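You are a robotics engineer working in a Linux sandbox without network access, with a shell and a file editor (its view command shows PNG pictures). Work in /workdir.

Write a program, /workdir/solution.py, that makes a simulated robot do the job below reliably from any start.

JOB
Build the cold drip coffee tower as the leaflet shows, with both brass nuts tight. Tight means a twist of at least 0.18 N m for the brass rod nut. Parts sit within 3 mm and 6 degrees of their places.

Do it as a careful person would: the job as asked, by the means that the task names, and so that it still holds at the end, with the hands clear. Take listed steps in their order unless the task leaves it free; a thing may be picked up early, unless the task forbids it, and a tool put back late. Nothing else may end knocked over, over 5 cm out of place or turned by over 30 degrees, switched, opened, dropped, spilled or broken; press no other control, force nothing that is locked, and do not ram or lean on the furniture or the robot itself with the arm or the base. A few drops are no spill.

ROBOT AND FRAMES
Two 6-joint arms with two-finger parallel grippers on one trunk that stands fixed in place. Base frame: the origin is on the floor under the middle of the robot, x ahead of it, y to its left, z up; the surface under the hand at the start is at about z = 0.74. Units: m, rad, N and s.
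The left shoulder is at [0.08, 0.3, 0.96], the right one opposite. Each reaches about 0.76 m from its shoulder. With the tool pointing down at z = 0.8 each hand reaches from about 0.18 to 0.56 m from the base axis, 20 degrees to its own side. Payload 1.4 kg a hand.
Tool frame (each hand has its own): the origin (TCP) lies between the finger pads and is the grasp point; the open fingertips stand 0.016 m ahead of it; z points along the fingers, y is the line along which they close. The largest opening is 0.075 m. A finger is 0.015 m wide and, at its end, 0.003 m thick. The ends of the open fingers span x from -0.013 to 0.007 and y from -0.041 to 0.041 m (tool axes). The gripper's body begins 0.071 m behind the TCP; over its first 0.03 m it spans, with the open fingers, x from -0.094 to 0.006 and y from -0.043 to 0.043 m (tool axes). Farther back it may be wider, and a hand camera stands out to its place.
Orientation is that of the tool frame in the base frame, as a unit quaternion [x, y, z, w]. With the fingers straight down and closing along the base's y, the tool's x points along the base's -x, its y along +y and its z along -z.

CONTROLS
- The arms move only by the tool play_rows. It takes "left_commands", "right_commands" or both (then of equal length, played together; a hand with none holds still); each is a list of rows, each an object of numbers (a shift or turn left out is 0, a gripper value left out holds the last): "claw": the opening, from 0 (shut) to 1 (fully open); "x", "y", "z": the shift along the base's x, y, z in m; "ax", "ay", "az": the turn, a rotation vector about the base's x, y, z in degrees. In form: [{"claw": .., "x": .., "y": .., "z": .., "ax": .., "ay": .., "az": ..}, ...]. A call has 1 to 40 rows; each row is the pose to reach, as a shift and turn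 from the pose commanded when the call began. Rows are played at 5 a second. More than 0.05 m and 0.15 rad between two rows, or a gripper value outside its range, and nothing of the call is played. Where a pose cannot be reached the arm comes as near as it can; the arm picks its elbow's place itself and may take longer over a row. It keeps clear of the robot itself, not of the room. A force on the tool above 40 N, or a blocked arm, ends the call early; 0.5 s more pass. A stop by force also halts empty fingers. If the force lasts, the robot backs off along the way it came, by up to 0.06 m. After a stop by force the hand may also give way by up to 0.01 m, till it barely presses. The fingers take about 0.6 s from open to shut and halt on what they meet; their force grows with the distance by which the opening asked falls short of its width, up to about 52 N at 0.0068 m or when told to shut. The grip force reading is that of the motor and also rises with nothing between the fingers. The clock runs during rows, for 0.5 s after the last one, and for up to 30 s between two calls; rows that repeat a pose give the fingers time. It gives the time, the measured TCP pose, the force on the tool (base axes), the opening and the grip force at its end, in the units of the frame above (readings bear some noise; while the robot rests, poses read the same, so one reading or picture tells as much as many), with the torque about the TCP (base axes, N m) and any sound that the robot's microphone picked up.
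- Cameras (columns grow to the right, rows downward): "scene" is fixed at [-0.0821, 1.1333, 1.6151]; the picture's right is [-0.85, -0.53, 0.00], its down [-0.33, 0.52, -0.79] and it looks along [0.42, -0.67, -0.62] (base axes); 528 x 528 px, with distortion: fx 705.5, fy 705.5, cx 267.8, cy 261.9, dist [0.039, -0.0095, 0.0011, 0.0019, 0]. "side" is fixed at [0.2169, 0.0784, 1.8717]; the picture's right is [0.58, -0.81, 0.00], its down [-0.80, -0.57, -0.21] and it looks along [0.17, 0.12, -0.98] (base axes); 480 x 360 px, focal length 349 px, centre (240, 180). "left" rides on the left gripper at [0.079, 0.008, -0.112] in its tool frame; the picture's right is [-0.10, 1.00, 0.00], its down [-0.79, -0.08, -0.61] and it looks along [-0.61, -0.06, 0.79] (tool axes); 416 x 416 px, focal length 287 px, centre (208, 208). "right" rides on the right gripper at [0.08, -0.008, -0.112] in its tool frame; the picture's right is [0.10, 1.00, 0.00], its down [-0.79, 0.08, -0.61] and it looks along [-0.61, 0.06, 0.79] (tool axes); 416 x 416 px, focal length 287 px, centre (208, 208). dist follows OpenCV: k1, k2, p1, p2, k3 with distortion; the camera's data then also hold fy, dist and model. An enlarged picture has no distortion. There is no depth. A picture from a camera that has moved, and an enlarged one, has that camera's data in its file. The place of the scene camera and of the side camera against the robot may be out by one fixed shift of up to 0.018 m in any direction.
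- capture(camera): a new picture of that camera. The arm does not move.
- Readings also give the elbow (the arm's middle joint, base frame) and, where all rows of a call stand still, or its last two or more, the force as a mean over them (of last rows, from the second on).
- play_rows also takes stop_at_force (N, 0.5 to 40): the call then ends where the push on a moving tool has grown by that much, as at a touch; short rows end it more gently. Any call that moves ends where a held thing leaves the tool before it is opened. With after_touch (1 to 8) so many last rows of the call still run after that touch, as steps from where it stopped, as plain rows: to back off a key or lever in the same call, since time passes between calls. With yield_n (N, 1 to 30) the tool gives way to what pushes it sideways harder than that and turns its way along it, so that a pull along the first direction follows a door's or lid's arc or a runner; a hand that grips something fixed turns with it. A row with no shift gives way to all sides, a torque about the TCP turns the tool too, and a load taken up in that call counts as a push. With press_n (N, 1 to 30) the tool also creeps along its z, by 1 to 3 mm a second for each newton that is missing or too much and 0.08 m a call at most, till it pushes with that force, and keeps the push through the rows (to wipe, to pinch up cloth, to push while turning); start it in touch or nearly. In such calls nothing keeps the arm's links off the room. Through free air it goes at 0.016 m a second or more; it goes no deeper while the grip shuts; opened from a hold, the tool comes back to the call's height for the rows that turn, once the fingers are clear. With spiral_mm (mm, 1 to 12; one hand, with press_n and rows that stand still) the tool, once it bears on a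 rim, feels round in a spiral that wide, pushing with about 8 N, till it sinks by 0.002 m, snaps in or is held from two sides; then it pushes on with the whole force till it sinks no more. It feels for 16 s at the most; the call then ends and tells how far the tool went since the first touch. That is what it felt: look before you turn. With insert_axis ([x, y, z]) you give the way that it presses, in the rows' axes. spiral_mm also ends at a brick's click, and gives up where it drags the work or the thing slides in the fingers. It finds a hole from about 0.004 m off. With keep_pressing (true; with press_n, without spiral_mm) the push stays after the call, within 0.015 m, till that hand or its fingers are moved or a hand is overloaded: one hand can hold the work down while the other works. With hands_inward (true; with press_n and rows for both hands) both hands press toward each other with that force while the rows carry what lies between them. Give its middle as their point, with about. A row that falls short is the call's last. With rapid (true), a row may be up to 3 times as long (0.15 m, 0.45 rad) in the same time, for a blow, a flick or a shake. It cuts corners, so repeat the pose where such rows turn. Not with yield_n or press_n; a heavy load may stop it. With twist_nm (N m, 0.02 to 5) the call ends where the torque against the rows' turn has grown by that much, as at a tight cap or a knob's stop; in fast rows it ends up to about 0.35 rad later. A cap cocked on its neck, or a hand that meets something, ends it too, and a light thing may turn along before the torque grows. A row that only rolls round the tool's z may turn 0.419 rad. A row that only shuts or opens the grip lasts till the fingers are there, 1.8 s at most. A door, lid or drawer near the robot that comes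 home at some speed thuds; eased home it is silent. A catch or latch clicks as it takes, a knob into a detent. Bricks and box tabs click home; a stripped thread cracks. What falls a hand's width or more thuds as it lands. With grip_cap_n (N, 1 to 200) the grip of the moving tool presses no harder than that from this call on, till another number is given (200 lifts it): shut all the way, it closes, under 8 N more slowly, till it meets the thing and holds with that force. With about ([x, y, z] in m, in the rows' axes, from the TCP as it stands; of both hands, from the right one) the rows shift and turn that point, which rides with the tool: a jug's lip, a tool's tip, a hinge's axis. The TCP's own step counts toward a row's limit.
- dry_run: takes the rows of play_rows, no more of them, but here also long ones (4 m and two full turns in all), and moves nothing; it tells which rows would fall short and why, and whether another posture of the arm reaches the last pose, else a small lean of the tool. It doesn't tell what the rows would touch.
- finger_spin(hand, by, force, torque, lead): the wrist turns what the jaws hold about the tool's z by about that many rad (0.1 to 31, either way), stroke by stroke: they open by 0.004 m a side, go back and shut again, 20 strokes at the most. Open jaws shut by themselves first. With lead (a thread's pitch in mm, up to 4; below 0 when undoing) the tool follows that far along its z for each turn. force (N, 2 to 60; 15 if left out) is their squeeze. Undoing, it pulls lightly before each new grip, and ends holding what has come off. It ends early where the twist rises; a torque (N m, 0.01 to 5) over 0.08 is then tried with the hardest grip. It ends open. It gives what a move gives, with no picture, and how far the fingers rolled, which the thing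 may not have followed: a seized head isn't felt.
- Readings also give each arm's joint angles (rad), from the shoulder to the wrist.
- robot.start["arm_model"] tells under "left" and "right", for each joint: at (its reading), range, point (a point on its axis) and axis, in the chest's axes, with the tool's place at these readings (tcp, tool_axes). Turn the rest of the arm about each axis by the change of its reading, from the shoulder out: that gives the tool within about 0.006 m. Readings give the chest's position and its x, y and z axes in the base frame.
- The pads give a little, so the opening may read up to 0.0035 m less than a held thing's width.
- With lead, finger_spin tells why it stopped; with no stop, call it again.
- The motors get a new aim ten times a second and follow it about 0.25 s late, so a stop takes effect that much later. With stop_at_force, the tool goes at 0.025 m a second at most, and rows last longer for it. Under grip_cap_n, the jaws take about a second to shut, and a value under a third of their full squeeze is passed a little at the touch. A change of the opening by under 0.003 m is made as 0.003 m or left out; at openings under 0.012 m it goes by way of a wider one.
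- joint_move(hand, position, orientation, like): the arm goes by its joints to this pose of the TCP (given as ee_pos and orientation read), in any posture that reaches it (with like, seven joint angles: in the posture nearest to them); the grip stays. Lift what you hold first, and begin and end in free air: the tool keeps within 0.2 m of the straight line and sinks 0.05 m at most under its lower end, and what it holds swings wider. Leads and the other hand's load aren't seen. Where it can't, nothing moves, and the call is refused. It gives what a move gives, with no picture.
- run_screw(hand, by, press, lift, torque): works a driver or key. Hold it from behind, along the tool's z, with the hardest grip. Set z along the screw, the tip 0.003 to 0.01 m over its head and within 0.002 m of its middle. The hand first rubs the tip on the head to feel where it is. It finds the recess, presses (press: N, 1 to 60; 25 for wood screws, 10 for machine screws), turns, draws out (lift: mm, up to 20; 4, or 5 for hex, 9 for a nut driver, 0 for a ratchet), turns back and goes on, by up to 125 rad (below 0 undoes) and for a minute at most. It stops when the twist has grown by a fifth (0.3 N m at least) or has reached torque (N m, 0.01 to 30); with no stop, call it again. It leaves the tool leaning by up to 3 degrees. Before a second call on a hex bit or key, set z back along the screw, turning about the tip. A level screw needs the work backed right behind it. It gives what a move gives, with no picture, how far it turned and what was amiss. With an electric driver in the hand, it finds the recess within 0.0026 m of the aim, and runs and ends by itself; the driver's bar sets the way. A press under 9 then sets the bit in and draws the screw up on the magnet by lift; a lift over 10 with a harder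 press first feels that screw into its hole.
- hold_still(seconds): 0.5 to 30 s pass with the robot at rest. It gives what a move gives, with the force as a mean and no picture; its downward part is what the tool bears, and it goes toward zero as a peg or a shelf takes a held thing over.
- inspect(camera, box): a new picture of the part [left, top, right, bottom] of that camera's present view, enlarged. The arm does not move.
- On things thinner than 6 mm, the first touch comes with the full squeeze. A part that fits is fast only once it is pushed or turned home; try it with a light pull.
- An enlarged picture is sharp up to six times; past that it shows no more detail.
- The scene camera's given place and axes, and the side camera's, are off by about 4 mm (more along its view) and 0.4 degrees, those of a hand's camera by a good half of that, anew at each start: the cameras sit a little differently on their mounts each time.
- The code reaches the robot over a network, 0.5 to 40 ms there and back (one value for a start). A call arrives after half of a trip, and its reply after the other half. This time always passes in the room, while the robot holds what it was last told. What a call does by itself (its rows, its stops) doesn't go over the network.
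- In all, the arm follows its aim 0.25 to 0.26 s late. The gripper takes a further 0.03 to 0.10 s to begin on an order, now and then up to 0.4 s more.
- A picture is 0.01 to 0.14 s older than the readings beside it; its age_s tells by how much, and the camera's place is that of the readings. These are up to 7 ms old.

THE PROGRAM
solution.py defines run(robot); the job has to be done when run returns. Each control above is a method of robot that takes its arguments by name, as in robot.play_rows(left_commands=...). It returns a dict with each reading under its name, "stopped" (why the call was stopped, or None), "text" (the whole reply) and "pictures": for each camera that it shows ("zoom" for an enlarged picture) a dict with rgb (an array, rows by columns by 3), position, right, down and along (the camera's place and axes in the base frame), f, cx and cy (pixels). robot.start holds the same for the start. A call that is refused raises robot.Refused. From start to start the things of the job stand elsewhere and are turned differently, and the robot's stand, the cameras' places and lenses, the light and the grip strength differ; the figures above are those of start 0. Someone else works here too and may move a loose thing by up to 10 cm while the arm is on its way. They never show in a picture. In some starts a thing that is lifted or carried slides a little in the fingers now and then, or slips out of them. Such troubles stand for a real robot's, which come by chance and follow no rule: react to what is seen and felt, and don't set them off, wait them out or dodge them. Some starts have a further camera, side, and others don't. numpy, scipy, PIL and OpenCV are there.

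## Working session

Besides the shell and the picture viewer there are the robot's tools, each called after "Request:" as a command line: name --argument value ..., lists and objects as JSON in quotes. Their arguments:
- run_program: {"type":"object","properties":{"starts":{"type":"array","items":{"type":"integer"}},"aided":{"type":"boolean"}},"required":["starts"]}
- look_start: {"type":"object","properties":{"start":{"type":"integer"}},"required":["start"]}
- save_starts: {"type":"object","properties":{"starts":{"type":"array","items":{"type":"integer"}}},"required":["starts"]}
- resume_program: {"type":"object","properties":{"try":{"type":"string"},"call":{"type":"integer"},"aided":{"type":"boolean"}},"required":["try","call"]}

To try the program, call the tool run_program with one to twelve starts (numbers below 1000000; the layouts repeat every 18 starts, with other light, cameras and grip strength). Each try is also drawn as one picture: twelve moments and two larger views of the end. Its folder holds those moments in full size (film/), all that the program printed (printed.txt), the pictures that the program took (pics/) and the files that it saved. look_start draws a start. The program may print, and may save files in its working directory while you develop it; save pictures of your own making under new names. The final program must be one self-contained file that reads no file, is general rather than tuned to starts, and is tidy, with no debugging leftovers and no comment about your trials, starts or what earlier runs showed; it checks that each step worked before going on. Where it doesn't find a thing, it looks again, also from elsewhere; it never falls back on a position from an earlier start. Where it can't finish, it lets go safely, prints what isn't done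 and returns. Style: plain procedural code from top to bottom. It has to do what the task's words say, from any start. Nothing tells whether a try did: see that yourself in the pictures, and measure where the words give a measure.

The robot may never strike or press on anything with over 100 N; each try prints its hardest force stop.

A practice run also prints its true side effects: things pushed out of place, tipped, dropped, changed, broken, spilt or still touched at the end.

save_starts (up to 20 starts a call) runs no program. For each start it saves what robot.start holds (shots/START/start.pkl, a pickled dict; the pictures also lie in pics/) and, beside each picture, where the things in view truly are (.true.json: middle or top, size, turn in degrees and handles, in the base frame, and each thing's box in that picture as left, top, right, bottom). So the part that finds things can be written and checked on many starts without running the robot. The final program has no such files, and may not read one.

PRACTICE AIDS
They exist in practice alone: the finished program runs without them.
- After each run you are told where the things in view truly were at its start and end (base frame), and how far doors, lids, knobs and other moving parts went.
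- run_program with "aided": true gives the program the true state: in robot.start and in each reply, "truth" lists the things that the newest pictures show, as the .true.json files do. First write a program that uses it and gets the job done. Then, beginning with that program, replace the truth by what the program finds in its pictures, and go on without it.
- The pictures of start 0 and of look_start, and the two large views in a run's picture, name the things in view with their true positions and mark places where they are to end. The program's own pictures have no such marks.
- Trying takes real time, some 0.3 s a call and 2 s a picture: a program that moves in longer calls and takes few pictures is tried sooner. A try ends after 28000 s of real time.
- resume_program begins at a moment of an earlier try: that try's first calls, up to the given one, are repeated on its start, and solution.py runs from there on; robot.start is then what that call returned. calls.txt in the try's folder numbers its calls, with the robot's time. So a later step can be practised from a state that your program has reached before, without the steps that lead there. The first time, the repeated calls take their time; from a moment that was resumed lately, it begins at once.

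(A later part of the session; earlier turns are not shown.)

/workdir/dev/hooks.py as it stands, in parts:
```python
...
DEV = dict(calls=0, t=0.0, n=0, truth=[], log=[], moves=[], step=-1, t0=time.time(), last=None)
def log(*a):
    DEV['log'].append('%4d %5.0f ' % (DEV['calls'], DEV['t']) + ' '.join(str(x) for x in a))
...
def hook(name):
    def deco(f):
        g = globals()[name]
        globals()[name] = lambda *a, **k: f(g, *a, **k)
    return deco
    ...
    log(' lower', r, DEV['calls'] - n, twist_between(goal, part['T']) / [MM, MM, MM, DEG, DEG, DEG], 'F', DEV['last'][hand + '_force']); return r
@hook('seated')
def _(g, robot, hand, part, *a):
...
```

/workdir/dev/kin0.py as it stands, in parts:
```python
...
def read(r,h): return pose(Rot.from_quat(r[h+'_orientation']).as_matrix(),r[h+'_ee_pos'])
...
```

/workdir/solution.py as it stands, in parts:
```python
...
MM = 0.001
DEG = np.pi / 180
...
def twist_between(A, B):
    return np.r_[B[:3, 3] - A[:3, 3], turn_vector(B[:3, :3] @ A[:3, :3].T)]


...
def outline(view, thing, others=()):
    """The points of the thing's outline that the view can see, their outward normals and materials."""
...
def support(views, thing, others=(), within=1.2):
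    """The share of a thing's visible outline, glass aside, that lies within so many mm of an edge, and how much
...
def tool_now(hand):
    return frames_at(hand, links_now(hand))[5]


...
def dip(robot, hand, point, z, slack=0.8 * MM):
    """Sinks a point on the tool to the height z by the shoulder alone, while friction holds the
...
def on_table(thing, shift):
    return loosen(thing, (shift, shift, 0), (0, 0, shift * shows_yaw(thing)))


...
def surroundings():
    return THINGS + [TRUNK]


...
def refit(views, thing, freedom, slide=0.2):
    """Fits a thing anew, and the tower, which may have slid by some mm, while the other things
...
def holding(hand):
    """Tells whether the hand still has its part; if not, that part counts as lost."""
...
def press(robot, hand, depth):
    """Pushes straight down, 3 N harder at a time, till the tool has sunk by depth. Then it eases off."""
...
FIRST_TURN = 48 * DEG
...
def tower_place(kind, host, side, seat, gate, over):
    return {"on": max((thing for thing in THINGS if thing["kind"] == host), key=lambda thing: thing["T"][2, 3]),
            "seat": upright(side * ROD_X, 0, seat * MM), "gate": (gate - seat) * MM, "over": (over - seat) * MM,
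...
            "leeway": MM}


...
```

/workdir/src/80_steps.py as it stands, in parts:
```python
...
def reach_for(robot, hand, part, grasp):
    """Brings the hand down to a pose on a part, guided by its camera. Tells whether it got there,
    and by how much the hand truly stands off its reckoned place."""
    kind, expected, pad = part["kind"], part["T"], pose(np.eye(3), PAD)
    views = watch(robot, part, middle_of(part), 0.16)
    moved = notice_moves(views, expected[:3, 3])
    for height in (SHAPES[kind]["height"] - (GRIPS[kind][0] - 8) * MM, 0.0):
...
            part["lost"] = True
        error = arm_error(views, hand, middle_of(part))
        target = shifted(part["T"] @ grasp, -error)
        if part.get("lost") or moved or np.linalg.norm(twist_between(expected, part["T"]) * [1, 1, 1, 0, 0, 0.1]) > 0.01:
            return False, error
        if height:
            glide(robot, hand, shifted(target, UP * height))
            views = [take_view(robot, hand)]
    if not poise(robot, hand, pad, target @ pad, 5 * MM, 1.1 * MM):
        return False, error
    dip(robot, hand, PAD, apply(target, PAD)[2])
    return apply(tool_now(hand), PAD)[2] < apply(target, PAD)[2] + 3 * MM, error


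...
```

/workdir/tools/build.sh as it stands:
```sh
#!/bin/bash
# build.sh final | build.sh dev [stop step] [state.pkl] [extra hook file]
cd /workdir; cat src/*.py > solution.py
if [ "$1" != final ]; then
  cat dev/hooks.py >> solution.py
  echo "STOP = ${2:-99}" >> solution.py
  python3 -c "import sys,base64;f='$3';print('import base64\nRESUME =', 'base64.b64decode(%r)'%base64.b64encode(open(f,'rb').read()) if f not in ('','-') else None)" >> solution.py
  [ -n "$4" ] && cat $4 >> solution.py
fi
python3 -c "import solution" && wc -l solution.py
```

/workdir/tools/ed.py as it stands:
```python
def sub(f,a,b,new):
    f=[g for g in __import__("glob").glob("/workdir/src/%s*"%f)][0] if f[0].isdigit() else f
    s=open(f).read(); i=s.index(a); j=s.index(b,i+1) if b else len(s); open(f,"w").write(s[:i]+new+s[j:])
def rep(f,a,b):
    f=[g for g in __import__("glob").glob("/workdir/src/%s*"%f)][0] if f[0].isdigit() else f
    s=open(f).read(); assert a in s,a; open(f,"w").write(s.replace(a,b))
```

View /tmp/m.png

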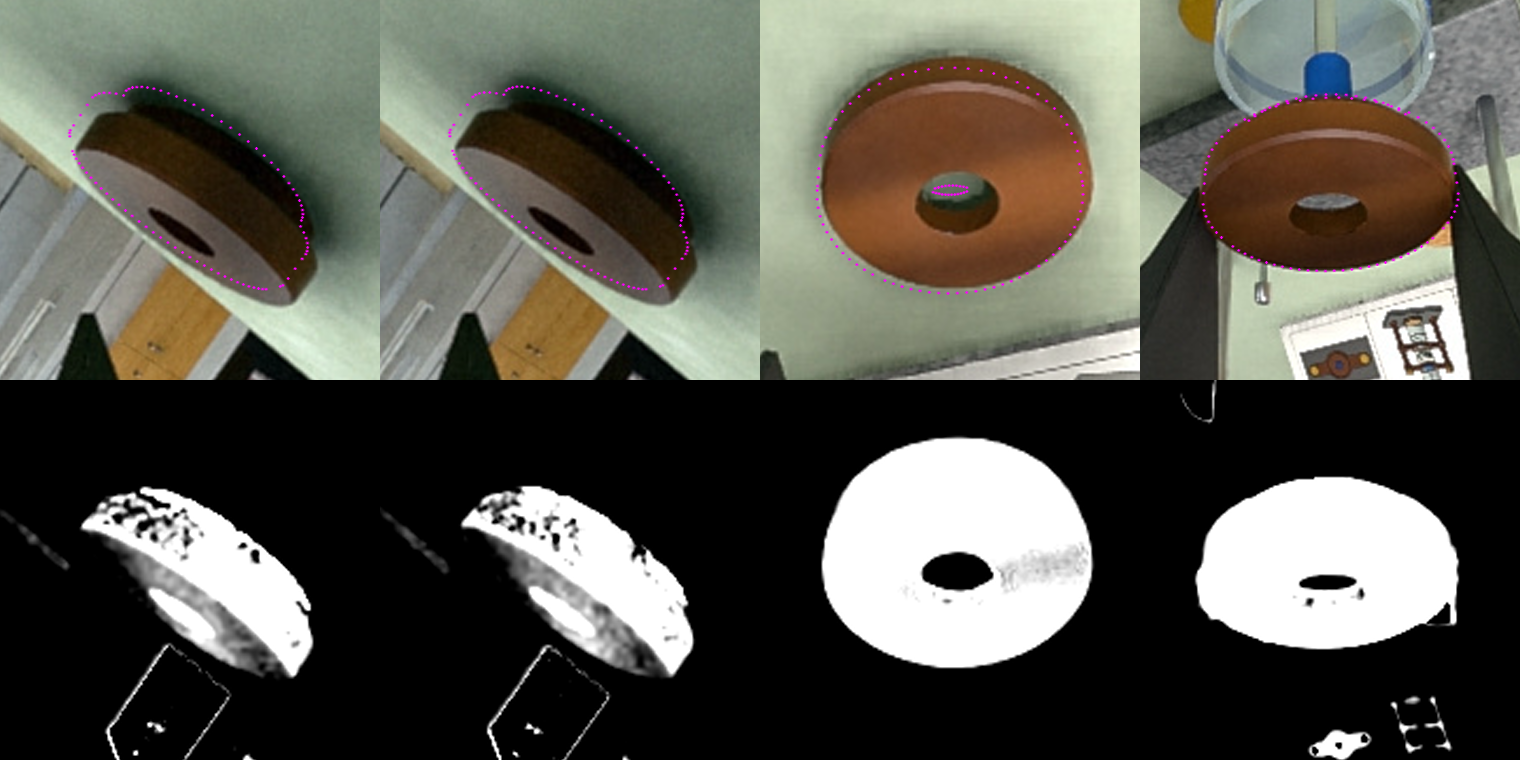

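```bash
cd /workdir && python3 - <<'E'
exec(open('/workdir/tools/ed.py').read())
s=open('/workdir/src/80_steps.py').read()
if 'grazing' not in s:
    rep('80','''        if not refit(views, part, on_table(part, 5)):
            part["lost"] = True
''','''        # The second, grazing view may show no more than half of a glossy part's outline.
        if not refit(views, part, on_table(part, 5)) and (height or support(views, part, surroundings())[0] < 0.4):
            part["lost"] = True
''')
E
sed -n 12,32p src/80_steps.py; sed -n 108,142p src/80_steps.py
tools/build.sh dev; python3 -c "import ast;ast.parse(open('solution.py').read())"; grep -n "^STOP" solution.py; cat tools/brief.py
```

```text
def reach_for(robot, hand, part, grasp):
    """Brings the hand down to a pose on a part, guided by its camera. Tells whether it got there,
    and by how much the hand truly stands off its reckoned place."""
    kind, expected, pad = part["kind"], part["T"], pose(np.eye(3), PAD)
    views = watch(robot, part, middle_of(part), 0.16)
    moved = notice_moves(views, expected[:3, 3])
    for height in (SHAPES[kind]["height"] - (GRIPS[kind][0] - 8) * MM, 0.0):
        # The second, grazing view may show no more than half of a glossy part's outline.
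        if not refit(views, part, on_table(part, 5)) and (height or support(views, part, surroundings())[0] < 0.4):
            part["lost"] = True
        error = arm_error(views, hand, middle_of(part))
        target = shifted(part["T"] @ grasp, -error)
        if part.get("lost") or moved or np.linalg.norm(twist_between(expected, part["T"]) * [1, 1, 1, 0, 0, 0.1]) > 0.01:
            return False, error
        if height:
            glide(robot, hand, shifted(target, UP * height))
            views = [take_view(robot, hand)]
    if not poise(robot, hand, pad, target @ pad, 5 * MM, 1.1 * MM):
        return False, error
    dip(robot, hand, PAD, apply(target, PAD)[2])
    return apply(tool_now(hand), PAD)[2] < apply(target, PAD)[2] + 3 * MM, error
    return None


def press(robot, hand, depth):
    """Pushes straight down, 3 N harder at a time, till the tool has sunk by depth. Then it eases off."""
    arm, start = ARMS[hand], tool_now(hand)
    for force in range(3, 28, 3):
        links = solve_joints(hand, shifted(start, UP * (tool_now(hand) - start)[2, 3]))
        push = -3 * jacobian(frames_at(hand, links), start[:3, 3])[2] / STIFFNESS
        done = play(robot, hand, [arm["aim"] + links - links_now(hand) + push] * 3)
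        gained = (start - tool_now(hand))[2, 3] - force * FLEX
        if gained > depth or not (done and holding(hand)):
            break
    glide(robot, hand, shifted(start, -UP * gained), free=False)


def lower(robot, hand, goal, gate, drop):
    """Lowers the held part through the mouth of its fit, to the height drop over its goal.
    Tells whether it is there, or at least so deep in its fit that it can't miss its seat."""
    arm = ARMS[hand]
    part, grip = arm["held"], arm["grip"]
    foot, floor = grip[:3, 3], goal[2, 3] + drop
    entered = gate - drop <= 7 * MM or dip(robot, hand, foot, goal[2, 3] + gate - 7 * MM, 2.5 * MM)
    if part["kind"] in ("valve", "sieve") and gate:
        # A plug may sit tight in its vessel's neck.
        dip(robot, hand, foot, floor, MM)
        for _ in range(2):
            if holding(hand) and floor + 3.5 * MM < part["T"][2, 3] < goal[2, 3] + gate:
                press(robot, hand, part["T"][2, 3] - floor - 3 * MM)
        return holding(hand) and part["T"][2, 3] < floor + 6 * MM
    if not entered:
        return False
    if part["kind"] in ("long", "short"):
        # In a light grip, a spindle follows its rod instead of binding on it.
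        set_opening(robot, hand, 0, 12)
2337 solution.py
2335:STOP = 99
import sys,re
for r in sys.argv[1:]:
    out=[];last=None
    for l in open('/workdir/runs/%s/log.txt'%r.replace('_','_start')):
        w=l.split()
        if len(w)<3: continue
        s=' '.join(w[2:]); x=None
        if 'STEP' in s: x='| %s %s'%(w[0],re.search(r"'(\w+)'",s).group(1))
        elif s.startswith('plan '): m=re.search(r"\('(\w)\w+', 'tilt (-?\d+)', (\w)",s); x=m and m.group(1)+m.group(2)+('' if m.group(3)=='T' else '>tbl') or 'NOPLAN'
        elif s.startswith(('STOPPED','SOUND')): x='!%s@%s'%('left' if 'left the tool' in s else s[6:30],w[0])
        elif s.startswith('bring_obs'): x='o'
        elif len(w)>3 and w[3]=='False' and w[2] not in('dip',): x=w[2][:7]+'@'+w[0]
        elif s.startswith(('search_for','end','Trace','draw_','MOVED','ABORT')): x=s[:16]
        if x and x.split('@')[0]==last and '|' not in x: out[-1]+='+'
        elif x: out.append(x); last=x.split('@')[0]
    print(r,' '.join(out)); print()
```

```bash
cd /workdir && python3 - <<'E'
exec(open('/workdir/tools/ed.py').read())
sub('80','        dip(robot, hand, foot, floor, MM)\n        for _ in range(2):','    if not entered:','''        dip(robot, hand, foot, floor, MM)
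        home = min(floor + 3.5 * MM, goal[2, 3] + gate - 6 * MM)
        for _ in range(2):
            if holding(hand) and home < part["T"][2, 3] < goal[2, 3] + gate:
                press(robot, hand, part["T"][2, 3] - home + 1.5 * MM)
        return holding(hand) and part["T"][2, 3] < home + 2 * MM
''')
rep('90','''            "drop": np.clip(gate - seat - 8, 4.5, 68) * MM * (kind != "nut"), "turn": FIRST_TURN * (kind == "nut"),
            "leeway": MM}''','''            "drop": np.clip(gate - seat - 8, 4.5, 68) * MM * (kind not in ("nut", "valve")),
            "turn": FIRST_TURN * (kind == "nut"), "leeway": MM}''')
rep('dev/hooks.py',"@hook('seated')",'''@hook('press')
def _(g, robot, hand, depth):
    n = DEV['calls']; T = tool_now(hand); g(robot, hand, depth); log('PRESS', '%.1f' % (depth / MM), DEV['calls'] - n, twist_between(T, tool_now(hand)) / [MM, MM, MM, DEG, DEG, DEG])
@hook('seated')''')
rep('tools/brief.py',"'MOVED','ABORT'","'MOVED','ABORT','PRESS'")
E
tools/build.sh dev; python3 -c "import ast;ast.parse(open('solution.py').read())"; python3 tools/plantest.py 5 15
```

```text
2341 solution.py
5 mat l18(0.6+1.9)v3 bea l4(0.7+1.2) sie r48(2.0+2.7)v8
15 *MAT[>l39..64/r39..64] bea r56(0.9+1.5) yok l48(1.7+7.6)v68 sie l48(0.7+2.4)v8 nut r52(4.7+1.2) lid l56(4.0+1.7)
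```

Request:
run_program --starts '[36,37,38,39,40,41,42,51]' --aided true

```text
start 36: the program ran to its end; ended at 1859 s after 1135 calls; force stops 0; side effects: none; picture: runs/024_start36/film.png
truly, at the start (base frame, m): cork mat middle [0.546, 0.322, 0.744], turned -111.0 degrees; red banded beaker middle [0.597, -0.145, 0.772], turned 15.0 degrees; long wooden spindle middle [0.659, 0.527, 0.784], turned -102.0 degrees; short wooden spindle middle [0.592, 0.489, 0.771], turned -59.0 degrees; wooden yoke middle [0.51, 0.418, 0.745], turned 2.0 degrees; long wooden spindle middle [0.565, 0.009, 0.784], turned 18.0 degrees; short wooden spindle middle [0.462, -0.238, 0.771], turned -68.0 degrees; wooden yoke middle [0.368, -0.077, 0.745], turned 49.0 degrees; green banded grounds cup middle [0.317, 0.277, 0.768], turned -31.0 degrees; blue banded water flask middle [0.413, 0.587, 0.783], turned -97.0 degrees; steel stem sieve middle [0.248, 0.128, 0.761], turned 31.0 degrees; white drip spreader middle [0.363, -0.332, 0.747], turned 176.0 degrees; blue drip valve middle [0.585, 0.192, 0.792], turned 74.0 degrees; wooden flask lid middle [0.337, 0.438, 0.747], turned -150.0 degrees; brass rod nut middle [0.405, 0.319, 0.748], turned 169.0 degrees; brass rod nut middle [0.31, 0.134, 0.748], turned -83.0 degrees
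truly, at the end (base frame, m): cork mat middle [0.453, 0.159, 0.764], turned -116.0 degrees; red banded beaker middle [0.452, 0.156, 0.801], turned 57.0 degrees; long wooden spindle middle [0.452, 0.23, 0.804], turned -128.0 degrees; short wooden spindle middle [0.453, 0.229, 0.889], turned -84.0 degrees; wooden yoke middle [0.453, 0.159, 0.853], turned -89.0 degrees; long wooden spindle middle [0.455, 0.089, 0.804], turned 26.0 degrees; short wooden spindle middle [0.455, 0.089, 0.889], turned -26.0 degrees; wooden yoke middle [0.454, 0.159, 0.925], turned 91.0 degrees; green banded grounds cup middle [0.453, 0.159, 0.87], turned -101.0 degrees; blue banded water flask middle [0.454, 0.159, 0.957], turned -156.0 degrees; steel stem sieve middle [0.453, 0.159, 0.867], turned 85.0 degrees; white drip spreader middle [0.453, 0.159, 0.899], turned -81.0 degrees; blue drip valve middle [0.454, 0.16, 0.97], turned 92.0 degrees; wooden flask lid middle [0.455, 0.159, 1.001], turned 163.0 degrees; brass rod nut middle [0.452, 0.23, 0.938], turned 161.0 degrees; brass rod nut middle [0.455, 0.09, 0.938], turned -59.0 degrees
step 15 1135  1859 end real 3426 cpu 185 mem 330

start 37: the program ran to its end; ended at 2239 s after 1338 calls; force stops 0; side effects: none; picture: runs/024_start37/film.png
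truly, at the start (base frame, m): cork mat middle [0.338, -0.002, 0.744], turned -73.0 degrees; red banded beaker middle [0.508, -0.578, 0.772], turned -11.0 degrees; long wooden spindle middle [0.629, 0.201, 0.784], turned -93.0 degrees; short wooden spindle middle [0.491, 0.235, 0.771], turned 106.0 degrees; wooden yoke middle [0.543, 0.064, 0.745], turned -78.0 degrees; long wooden spindle middle [0.786, -0.529, 0.784], turned -64.0 degrees; short wooden spindle middle [0.59, -0.482, 0.771], turned -74.0 degrees; wooden yoke middle [0.391, -0.327, 0.745], turned -158.0 degrees; green banded grounds cup middle [0.413, 0.125, 0.768], turned 120.0 degrees; blue banded water flask middle [0.689, 0.15, 0.783], turned -176.0 degrees; steel stem sieve middle [0.553, -0.289, 0.761], turned -153.0 degrees; white drip spreader middle [0.615, -0.41, 0.747], turned -120.0 degrees; blue drip valve middle [0.417, -0.617, 0.792], turned 126.0 degrees; wooden flask lid middle [0.32, 0.24, 0.747], turned 85.0 degrees; brass rod nut middle [0.592, -0.091, 0.748], turned 45.0 degrees; brass rod nut middle [0.427, 0.0, 0.748], turned -1.0 degrees
truly, at the end (base frame, m): cork mat middle [0.503, -0.14, 0.764], turned -119.0 degrees; red banded beaker middle [0.503, -0.139, 0.801], turned 21.0 degrees; long wooden spindle middle [0.5, -0.069, 0.804], turned -154.0 degrees; short wooden spindle middle [0.5, -0.069, 0.889], turned 74.0 degrees; wooden yoke middle [0.501, -0.14, 0.853], turned -89.0 degrees; long wooden spindle middle [0.503, -0.21, 0.804], turned -57.0 degrees; short wooden spindle middle [0.503, -0.209, 0.889], turned -53.0 degrees; wooden yoke middle [0.501, -0.14, 0.925], turned -89.0 degrees; green banded grounds cup middle [0.501, -0.14, 0.87], turned 71.0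 degrees; blue banded water flask middle [0.501, -0.14, 0.957], turned 149.0 degrees; steel stem sieve middle [0.5, -0.141, 0.867], turned -131.0 degrees; white drip spreader middle [0.5, -0.14, 0.899], turned -70.0 degrees; blue drip valve middle [0.501, -0.14, 0.97], turned -173.0 degrees; wooden flask lid middle [0.502, -0.141, 1.001], turned 37.0 degrees; brass rod nut middle [0.504, -0.209, 0.938], turned 21.0 degrees; brass rod nut middle [0.501, -0.07, 0.938], turned -9.0 degrees
step 15 1338  2239 end real 3898 cpu 193 mem 339

start 38: the program ran to its end; ended at 2177 s after 1251 calls; force stops 0; side effects: none; picture: runs/024_start38/film.png
truly, at the start (base frame, m): cork mat middle [0.32, 0.029, 0.744], turned 141.0 degrees; red banded beaker middle [0.32, 0.21, 0.772], turned 98.0 degrees; long wooden spindle middle [0.297, 0.455, 0.784], turned -95.0 degrees; short wooden spindle middle [0.495, 0.295, 0.771], turned -33.0 degrees; wooden yoke middle [0.47, 0.52, 0.745], turned 80.0 degrees; long wooden spindle middle [0.61, -0.096, 0.784], turned -26.0 degrees; short wooden spindle middle [0.612, -0.001, 0.771], turned -150.0 degrees; wooden yoke middle [0.435, -0.147, 0.745], turned -51.0 degrees; green banded grounds cup middle [0.419, 0.377, 0.768], turned -87.0 degrees; blue banded water flask middle [0.659, 0.56, 0.783], turned 123.0 degrees; steel stem sieve middle [0.373, 0.109, 0.761], turned 12.0 degrees; white drip spreader middle [0.718, -0.174, 0.747], turned 78.0 degrees; blue drip valve middle [0.613, -0.309, 0.792], turned 167.0 degrees; wooden flask lid middle [0.347, 0.55, 0.747], turned -160.0 degrees; brass rod nut middle [0.65, 0.206, 0.748], turned 54.0 degrees; brass rod nut middle [0.515, 0.348, 0.748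], turned -58.0 degrees
truly, at the end (base frame, m): cork mat middle [0.506, 0.111, 0.764], turned -170.0 degrees; red banded beaker middle [0.506, 0.109, 0.801], turned 122.0 degrees; long wooden spindle middle [0.506, 0.18, 0.804], turned 170.0 degrees; short wooden spindle middle [0.506, 0.18, 0.889], turned -36.0 degrees; wooden yoke middle [0.505, 0.109, 0.925], turned -91.0 degrees; long wooden spindle middle [0.505, 0.039, 0.804], turned -8.0 degrees; short wooden spindle middle [0.505, 0.039, 0.889], turned -144.0 degrees; wooden yoke middle [0.505, 0.111, 0.853], turned -90.0 degrees; green banded grounds cup middle [0.505, 0.111, 0.87], turned -158.0 degrees; blue banded water flask middle [0.504, 0.109, 0.957], turned 76.0 degrees; steel stem sieve middle [0.505, 0.11, 0.867], turned 22.0 degrees; white drip spreader middle [0.504, 0.11, 0.899], turned 92.0 degrees; blue drip valve middle [0.505, 0.11, 0.97], turned -151.0 degrees; wooden flask lid middle [0.505, 0.11, 1.001], turned 134.0 degrees; brass rod nut middle [0.505, 0.04, 0.938], turned 49.0 degrees; brass rod nut middle [0.506, 0.18, 0.938], turned -78.0 degrees
step 15 1251  2177 end real 3726 cpu 213 mem 452

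start 39: the program ran to its end; ended at 2271 s after 1378 calls; force stops 0; side effects: none; picture: runs/024_start39/film.png
truly, at the start (base frame, m): cork mat middle [0.624, 0.123, 0.744], turned -88.0 degrees; red banded beaker middle [0.555, -0.117, 0.772], turned 150.0 degrees; long wooden spindle middle [0.454, 0.241, 0.784], turned -79.0 degrees; short wooden spindle middle [0.401, 0.461, 0.771], turned 68.0 degrees; wooden yoke middle [0.509, 0.368, 0.745], turned -74.0 degrees; long wooden spindle middle [0.697, -0.167, 0.784], turned 13.0 degrees; short wooden spindle middle [0.411, -0.2, 0.771], turned -1.0 degrees; wooden yoke middle [0.33, -0.095, 0.745], turned -101.0 degrees; green banded grounds cup middle [0.342, 0.372, 0.768], turned -73.0 degrees; blue banded water flask middle [0.393, 0.165, 0.783], turned -7.0 degrees; steel stem sieve middle [0.596, 0.0, 0.761], turned -147.0 degrees; white drip spreader middle [0.489, -0.314, 0.747], turned 163.0 degrees; blue drip valve middle [0.601, -0.234, 0.792], turned 171.0 degrees; wooden flask lid middle [0.618, 0.261, 0.747], turned -86.0 degrees; brass rod nut middle [0.629, 0.361, 0.748], turned 172.0 degrees; brass rod nut middle [0.413, 0.103, 0.748], turned 173.0 degrees
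truly, at the end (base frame, m): cork mat middle [0.502, 0.111, 0.764], turned -115.0 degrees; red banded beaker middle [0.502, 0.109, 0.801], turned -85.0 degrees; long wooden spindle middle [0.506, 0.181, 0.804], turned -91.0 degrees; short wooden spindle middle [0.506, 0.181, 0.889], turned 30.0 degrees; wooden yoke middle [0.502, 0.111, 0.925], turned -93.0 degrees; long wooden spindle middle [0.498, 0.041, 0.804], turned 56.0 degrees; short wooden spindle middle [0.498, 0.041, 0.889], turned 23.0 degrees; wooden yoke middle [0.503, 0.111, 0.853], turned -93.0 degrees; green banded grounds cup middle [0.503, 0.11, 0.87], turned -149.0 degrees; blue banded water flask middle [0.501, 0.111, 0.957], turned -15.0 degrees; steel stem sieve middle [0.502, 0.11, 0.867], turned -144.0 degrees; white drip spreader middle [0.503, 0.111, 0.899], turned -141.0 degrees; blue drip valve middle [0.5, 0.111, 0.97], turned -150.0 degrees; wooden flask lid middle [0.501, 0.111, 1.001], turned -101.0 degrees; brass rod nut middle [0.507, 0.181, 0.938], turned 157.0 degrees; brass rod nut middle [0.498, 0.041, 0.938], turned 131.0 degrees
step 15 1378  2271 end real 3827 cpu 230 mem 400

start 40: the program ran to its end; ended at 1965 s after 1218 calls; force stops 0; side effects: none; picture: runs/024_start40/film.png
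truly, at the start (base frame, m): cork mat middle [0.515, 0.509, 0.744], turned -33.0 degrees; red banded beaker middle [0.545, -0.422, 0.772], turned -155.0 degrees; long wooden spindle middle [0.559, 0.327, 0.784], turned -139.0 degrees; short wooden spindle middle [0.553, 0.134, 0.771], turned 12.0 degrees; wooden yoke middle [0.557, 0.229, 0.745], turned -9.0 degrees; long wooden spindle middle [0.41, -0.263, 0.784], turned 109.0 degrees; short wooden spindle middle [0.618, -0.226, 0.771], turned 131.0 degrees; wooden yoke middle [0.483, -0.171, 0.745], turned -94.0 degrees; green banded grounds cup middle [0.319, 0.286, 0.768], turned 165.0 degrees; blue banded water flask middle [0.746, 0.313, 0.783], turned 34.0 degrees; steel stem sieve middle [0.356, 0.162, 0.761], turned -134.0 degrees; white drip spreader middle [0.351, -0.358, 0.747], turned 71.0 degrees; blue drip valve middle [0.555, -0.184, 0.792], turned -88.0 degrees; wooden flask lid middle [0.398, 0.47, 0.747], turned -145.0 degrees; brass rod nut middle [0.348, 0.073, 0.748], turned 174.0 degrees; brass rod nut middle [0.347, -0.007, 0.748], turned -112.0 degrees
truly, at the end (base frame, m): cork mat middle [0.437, 0.085, 0.764], turned -48.0 degrees; red banded beaker middle [0.438, 0.087, 0.801], turned -135.0 degrees; long wooden spindle middle [0.427, 0.154, 0.804], turned -159.0 degrees; short wooden spindle middle [0.427, 0.154, 0.889], turned 7.0 degrees; wooden yoke middle [0.437, 0.086, 0.853], turned -82.0 degrees; long wooden spindle middle [0.447, 0.015, 0.804], turned 130.0 degrees; short wooden spindle middle [0.447, 0.015, 0.889], turned 155.0 degrees; wooden yoke middle [0.437, 0.085, 0.925], turned -82.0 degrees; green banded grounds cup middle [0.437, 0.087, 0.87], turned 134.0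 degrees; blue banded water flask middle [0.438, 0.085, 0.957], turned 6.0 degrees; steel stem sieve middle [0.436, 0.086, 0.867], turned -135.0 degrees; white drip spreader middle [0.437, 0.088, 0.899], turned 133.0 degrees; blue drip valve middle [0.437, 0.084, 0.97], turned -56.0 degrees; wooden flask lid middle [0.439, 0.085, 1.001], turned 162.0 degrees; brass rod nut middle [0.427, 0.154, 0.938], turned -163.0 degrees; brass rod nut middle [0.447, 0.016, 0.938], turned -101.0 degrees
step 15 1218  1965 end real 3503 cpu 202 mem 337

start 41: the program ran to its end; ended at 1991 s after 1178 calls; force stops 0; side effects: none; picture: runs/024_start41/film.png
truly, at the start (base frame, m): cork mat middle [0.524, 0.28, 0.744], turned -141.0 degrees; red banded beaker middle [0.275, 0.206, 0.772], turned 77.0 degrees; long wooden spindle middle [0.493, 0.598, 0.784], turned 0.0 degrees; short wooden spindle middle [0.367, 0.37, 0.771], turned -127.0 degrees; wooden yoke middle [0.389, 0.495, 0.745], turned -100.0 degrees; long wooden spindle middle [0.524, 0.054, 0.784], turned -37.0 degrees; short wooden spindle middle [0.601, -0.166, 0.771], turned 19.0 degrees; wooden yoke middle [0.354, -0.016, 0.745], turned 134.0 degrees; green banded grounds cup middle [0.491, 0.481, 0.768], turned -126.0 degrees; blue banded water flask middle [0.446, 0.678, 0.783], turned 20.0 degrees; steel stem sieve middle [0.22, 0.123, 0.761], turned -119.0 degrees; white drip spreader middle [0.494, -0.096, 0.747], turned 10.0 degrees; blue drip valve middle [0.589, -0.066, 0.792], turned -9.0 degrees; wooden flask lid middle [0.299, 0.65, 0.747], turned -133.0 degrees; brass rod nut middle [0.216, 0.521, 0.748], turned 107.0 degrees; brass rod nut middle [0.507, 0.139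, 0.748], turned -95.0 degrees
truly, at the end (base frame, m): cork mat middle [0.4, 0.211, 0.764], turned -121.0 degrees; red banded beaker middle [0.397, 0.211, 0.801], turned 127.0 degrees; long wooden spindle middle [0.405, 0.281, 0.804], turned -7.0 degrees; short wooden spindle middle [0.405, 0.281, 0.889], turned -145.0 degrees; wooden yoke middle [0.399, 0.211, 0.853], turned -95.0 degrees; long wooden spindle middle [0.392, 0.141, 0.804], turned -20.0 degrees; short wooden spindle middle [0.392, 0.142, 0.889], turned 58.0 degrees; wooden yoke middle [0.399, 0.211, 0.925], turned 85.0 degrees; green banded grounds cup middle [0.397, 0.211, 0.87], turned 148.0 degrees; blue banded water flask middle [0.399, 0.211, 0.957], turned -45.0 degrees; steel stem sieve middle [0.396, 0.212, 0.867], turned -144.0 degrees; white drip spreader middle [0.396, 0.212, 0.899], turned 37.0 degrees; blue drip valve middle [0.399, 0.212, 0.97], turned 11.0 degrees; wooden flask lid middle [0.399, 0.212, 1.001], turned 151.0 degrees; brass rod nut middle [0.406, 0.281, 0.938], turned 40.0 degrees; brass rod nut middle [0.393, 0.142, 0.938], turned -134.0 degrees
step 15 1178  1991 end real 3549 cpu 180 mem 336

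start 42: the program ran to its end; ended at 2034 s after 1245 calls; force stops 0; side effects: none; picture: runs/024_start42/film.png
truly, at the start (base frame, m): cork mat middle [0.286, 0.266, 0.744], turned 84.0 degrees; red banded beaker middle [0.359, -0.247, 0.772], turned -51.0 degrees; long wooden spindle middle [0.599, 0.326, 0.784], turned 32.0 degrees; short wooden spindle middle [0.718, 0.444, 0.771], turned -35.0 degrees; wooden yoke middle [0.455, 0.447, 0.745], turned -117.0 degrees; long wooden spindle middle [0.567, -0.339, 0.784], turned -66.0 degrees; short wooden spindle middle [0.505, -0.31, 0.771], turned 166.0 degrees; wooden yoke middle [0.468, -0.143, 0.745], turned -85.0 degrees; green banded grounds cup middle [0.254, 0.383, 0.768], turned 168.0 degrees; blue banded water flask middle [0.574, 0.154, 0.783], turned -90.0 degrees; steel stem sieve middle [0.314, 0.136, 0.761], turned 174.0 degrees; white drip spreader middle [0.297, -0.015, 0.747], turned 27.0 degrees; blue drip valve middle [0.557, -0.175, 0.792], turned 40.0 degrees; wooden flask lid middle [0.462, 0.229, 0.747], turned 77.0 degrees; brass rod nut middle [0.371, 0.169, 0.748], turned 95.0 degrees; brass rod nut middle [0.334, 0.348, 0.748], turned 160.0 degrees
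truly, at the end (base frame, m): cork mat middle [0.455, 0.061, 0.764], turned 137.0 degrees; red banded beaker middle [0.455, 0.06, 0.801], turned -63.0 degrees; long wooden spindle middle [0.456, 0.131, 0.804], turned -1.0 degrees; short wooden spindle middle [0.456, 0.13, 0.889], turned -71.0 degrees; wooden yoke middle [0.455, 0.06, 0.925], turned 89.0 degrees; long wooden spindle middle [0.455, -0.01, 0.804], turned -31.0 degrees; short wooden spindle middle [0.455, -0.01, 0.889], turned -167.0 degrees; wooden yoke middle [0.455, 0.06, 0.853], turned -90.0 degrees; green banded grounds cup middle [0.456, 0.06, 0.87], turned 23.0 degrees; blue banded water flask middle [0.454, 0.06, 0.957], turned -96.0 degrees; steel stem sieve middle [0.457, 0.06, 0.867], turned -168.0 degrees; white drip spreader middle [0.456, 0.059, 0.899], turned 56.0 degrees; blue drip valve middle [0.456, 0.061, 0.97], turned 71.0 degrees; wooden flask lid middle [0.455, 0.06, 1.001], turned 58.0 degrees; brass rod nut middle [0.455, -0.01, 0.938], turned 89.0 degrees; brass rod nut middle [0.456, 0.13, 0.938], turned 128.0 degrees
step 15 1245  2034 end real 3520 cpu 189 mem 338

start 51: the program ran to its end; ended at 1683 s after 1216 calls; force stops 0; side effects: ct nut2 is still touched; picture: runs/024_start51/film.png
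truly, at the start (base frame, m): cork mat middle [0.77, 0.404, 0.744], turned -161.0 degrees; red banded beaker middle [0.677, -0.45, 0.772], turned -125.0 degrees; long wooden spindle middle [0.709, 0.175, 0.784], turned 0.0 degrees; short wooden spindle middle [0.535, 0.412, 0.771], turned 174.0 degrees; wooden yoke middle [0.593, 0.262, 0.745], turned 94.0 degrees; long wooden spindle middle [0.535, -0.334, 0.784], turned 172.0 degrees; short wooden spindle middle [0.46, -0.352, 0.771], turned 43.0 degrees; wooden yoke middle [0.643, -0.205, 0.745], turned 75.0 degrees; green banded grounds cup middle [0.485, -0.043, 0.768], turned -122.0 degrees; blue banded water flask middle [0.476, 0.093, 0.783], turned -175.0 degrees; steel stem sieve middle [0.472, -0.163, 0.761], turned -13.0 degrees; white drip spreader middle [0.473, -0.249, 0.747], turned 142.0 degrees; blue drip valve middle [0.567, -0.453, 0.792], turned 54.0 degrees; wooden flask lid middle [0.455, 0.281, 0.747], turned -123.0 degrees; brass rod nut middle [0.715, 0.119, 0.748], turned 5.0 degrees; brass rod nut middle [0.469, 0.167, 0.748], turned 84.0 degrees
truly, at the end (base frame, m): cork mat middle [0.605, 0.011, 0.764], turned -168.0 degrees; red banded beaker middle [0.604, 0.01, 0.801], turned -118.0 degrees; long wooden spindle middle [0.605, 0.08, 0.804], turned -8.0 degrees; short wooden spindle middle [0.606, 0.08, 0.889], turned 133.0 degrees; wooden yoke middle [0.605, 0.01, 0.853], turned 90.0 degrees; long wooden spindle middle [0.605, -0.059, 0.804], turned -177.0 degrees; short wooden spindle middle [0.605, -0.06, 0.889], turned 77.0 degrees; wooden yoke middle [0.605, 0.01, 0.925], turned 90.0 degrees; green banded grounds cup middle [0.604, 0.011, 0.87], turned -90.0 degrees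; blue banded water flask middle [0.476, 0.093, 0.783], turned -175.0 degrees; steel stem sieve middle [0.603, 0.011, 0.867], turned 4.0 degrees; white drip spreader middle [0.603, 0.011, 0.899], turned 156.0 degrees; blue drip valve middle [0.567, -0.453, 0.792], turned 54.0 degrees; wooden flask lid middle [0.455, 0.281, 0.747], turned -123.0 degrees; brass rod nut middle [0.715, 0.119, 0.748], turned 5.0 degrees; brass rod nut middle [0.606, 0.081, 0.939], turned -55.0 degrees
step 11 1216  1683 end real 2944 cpu 170 mem 330
```

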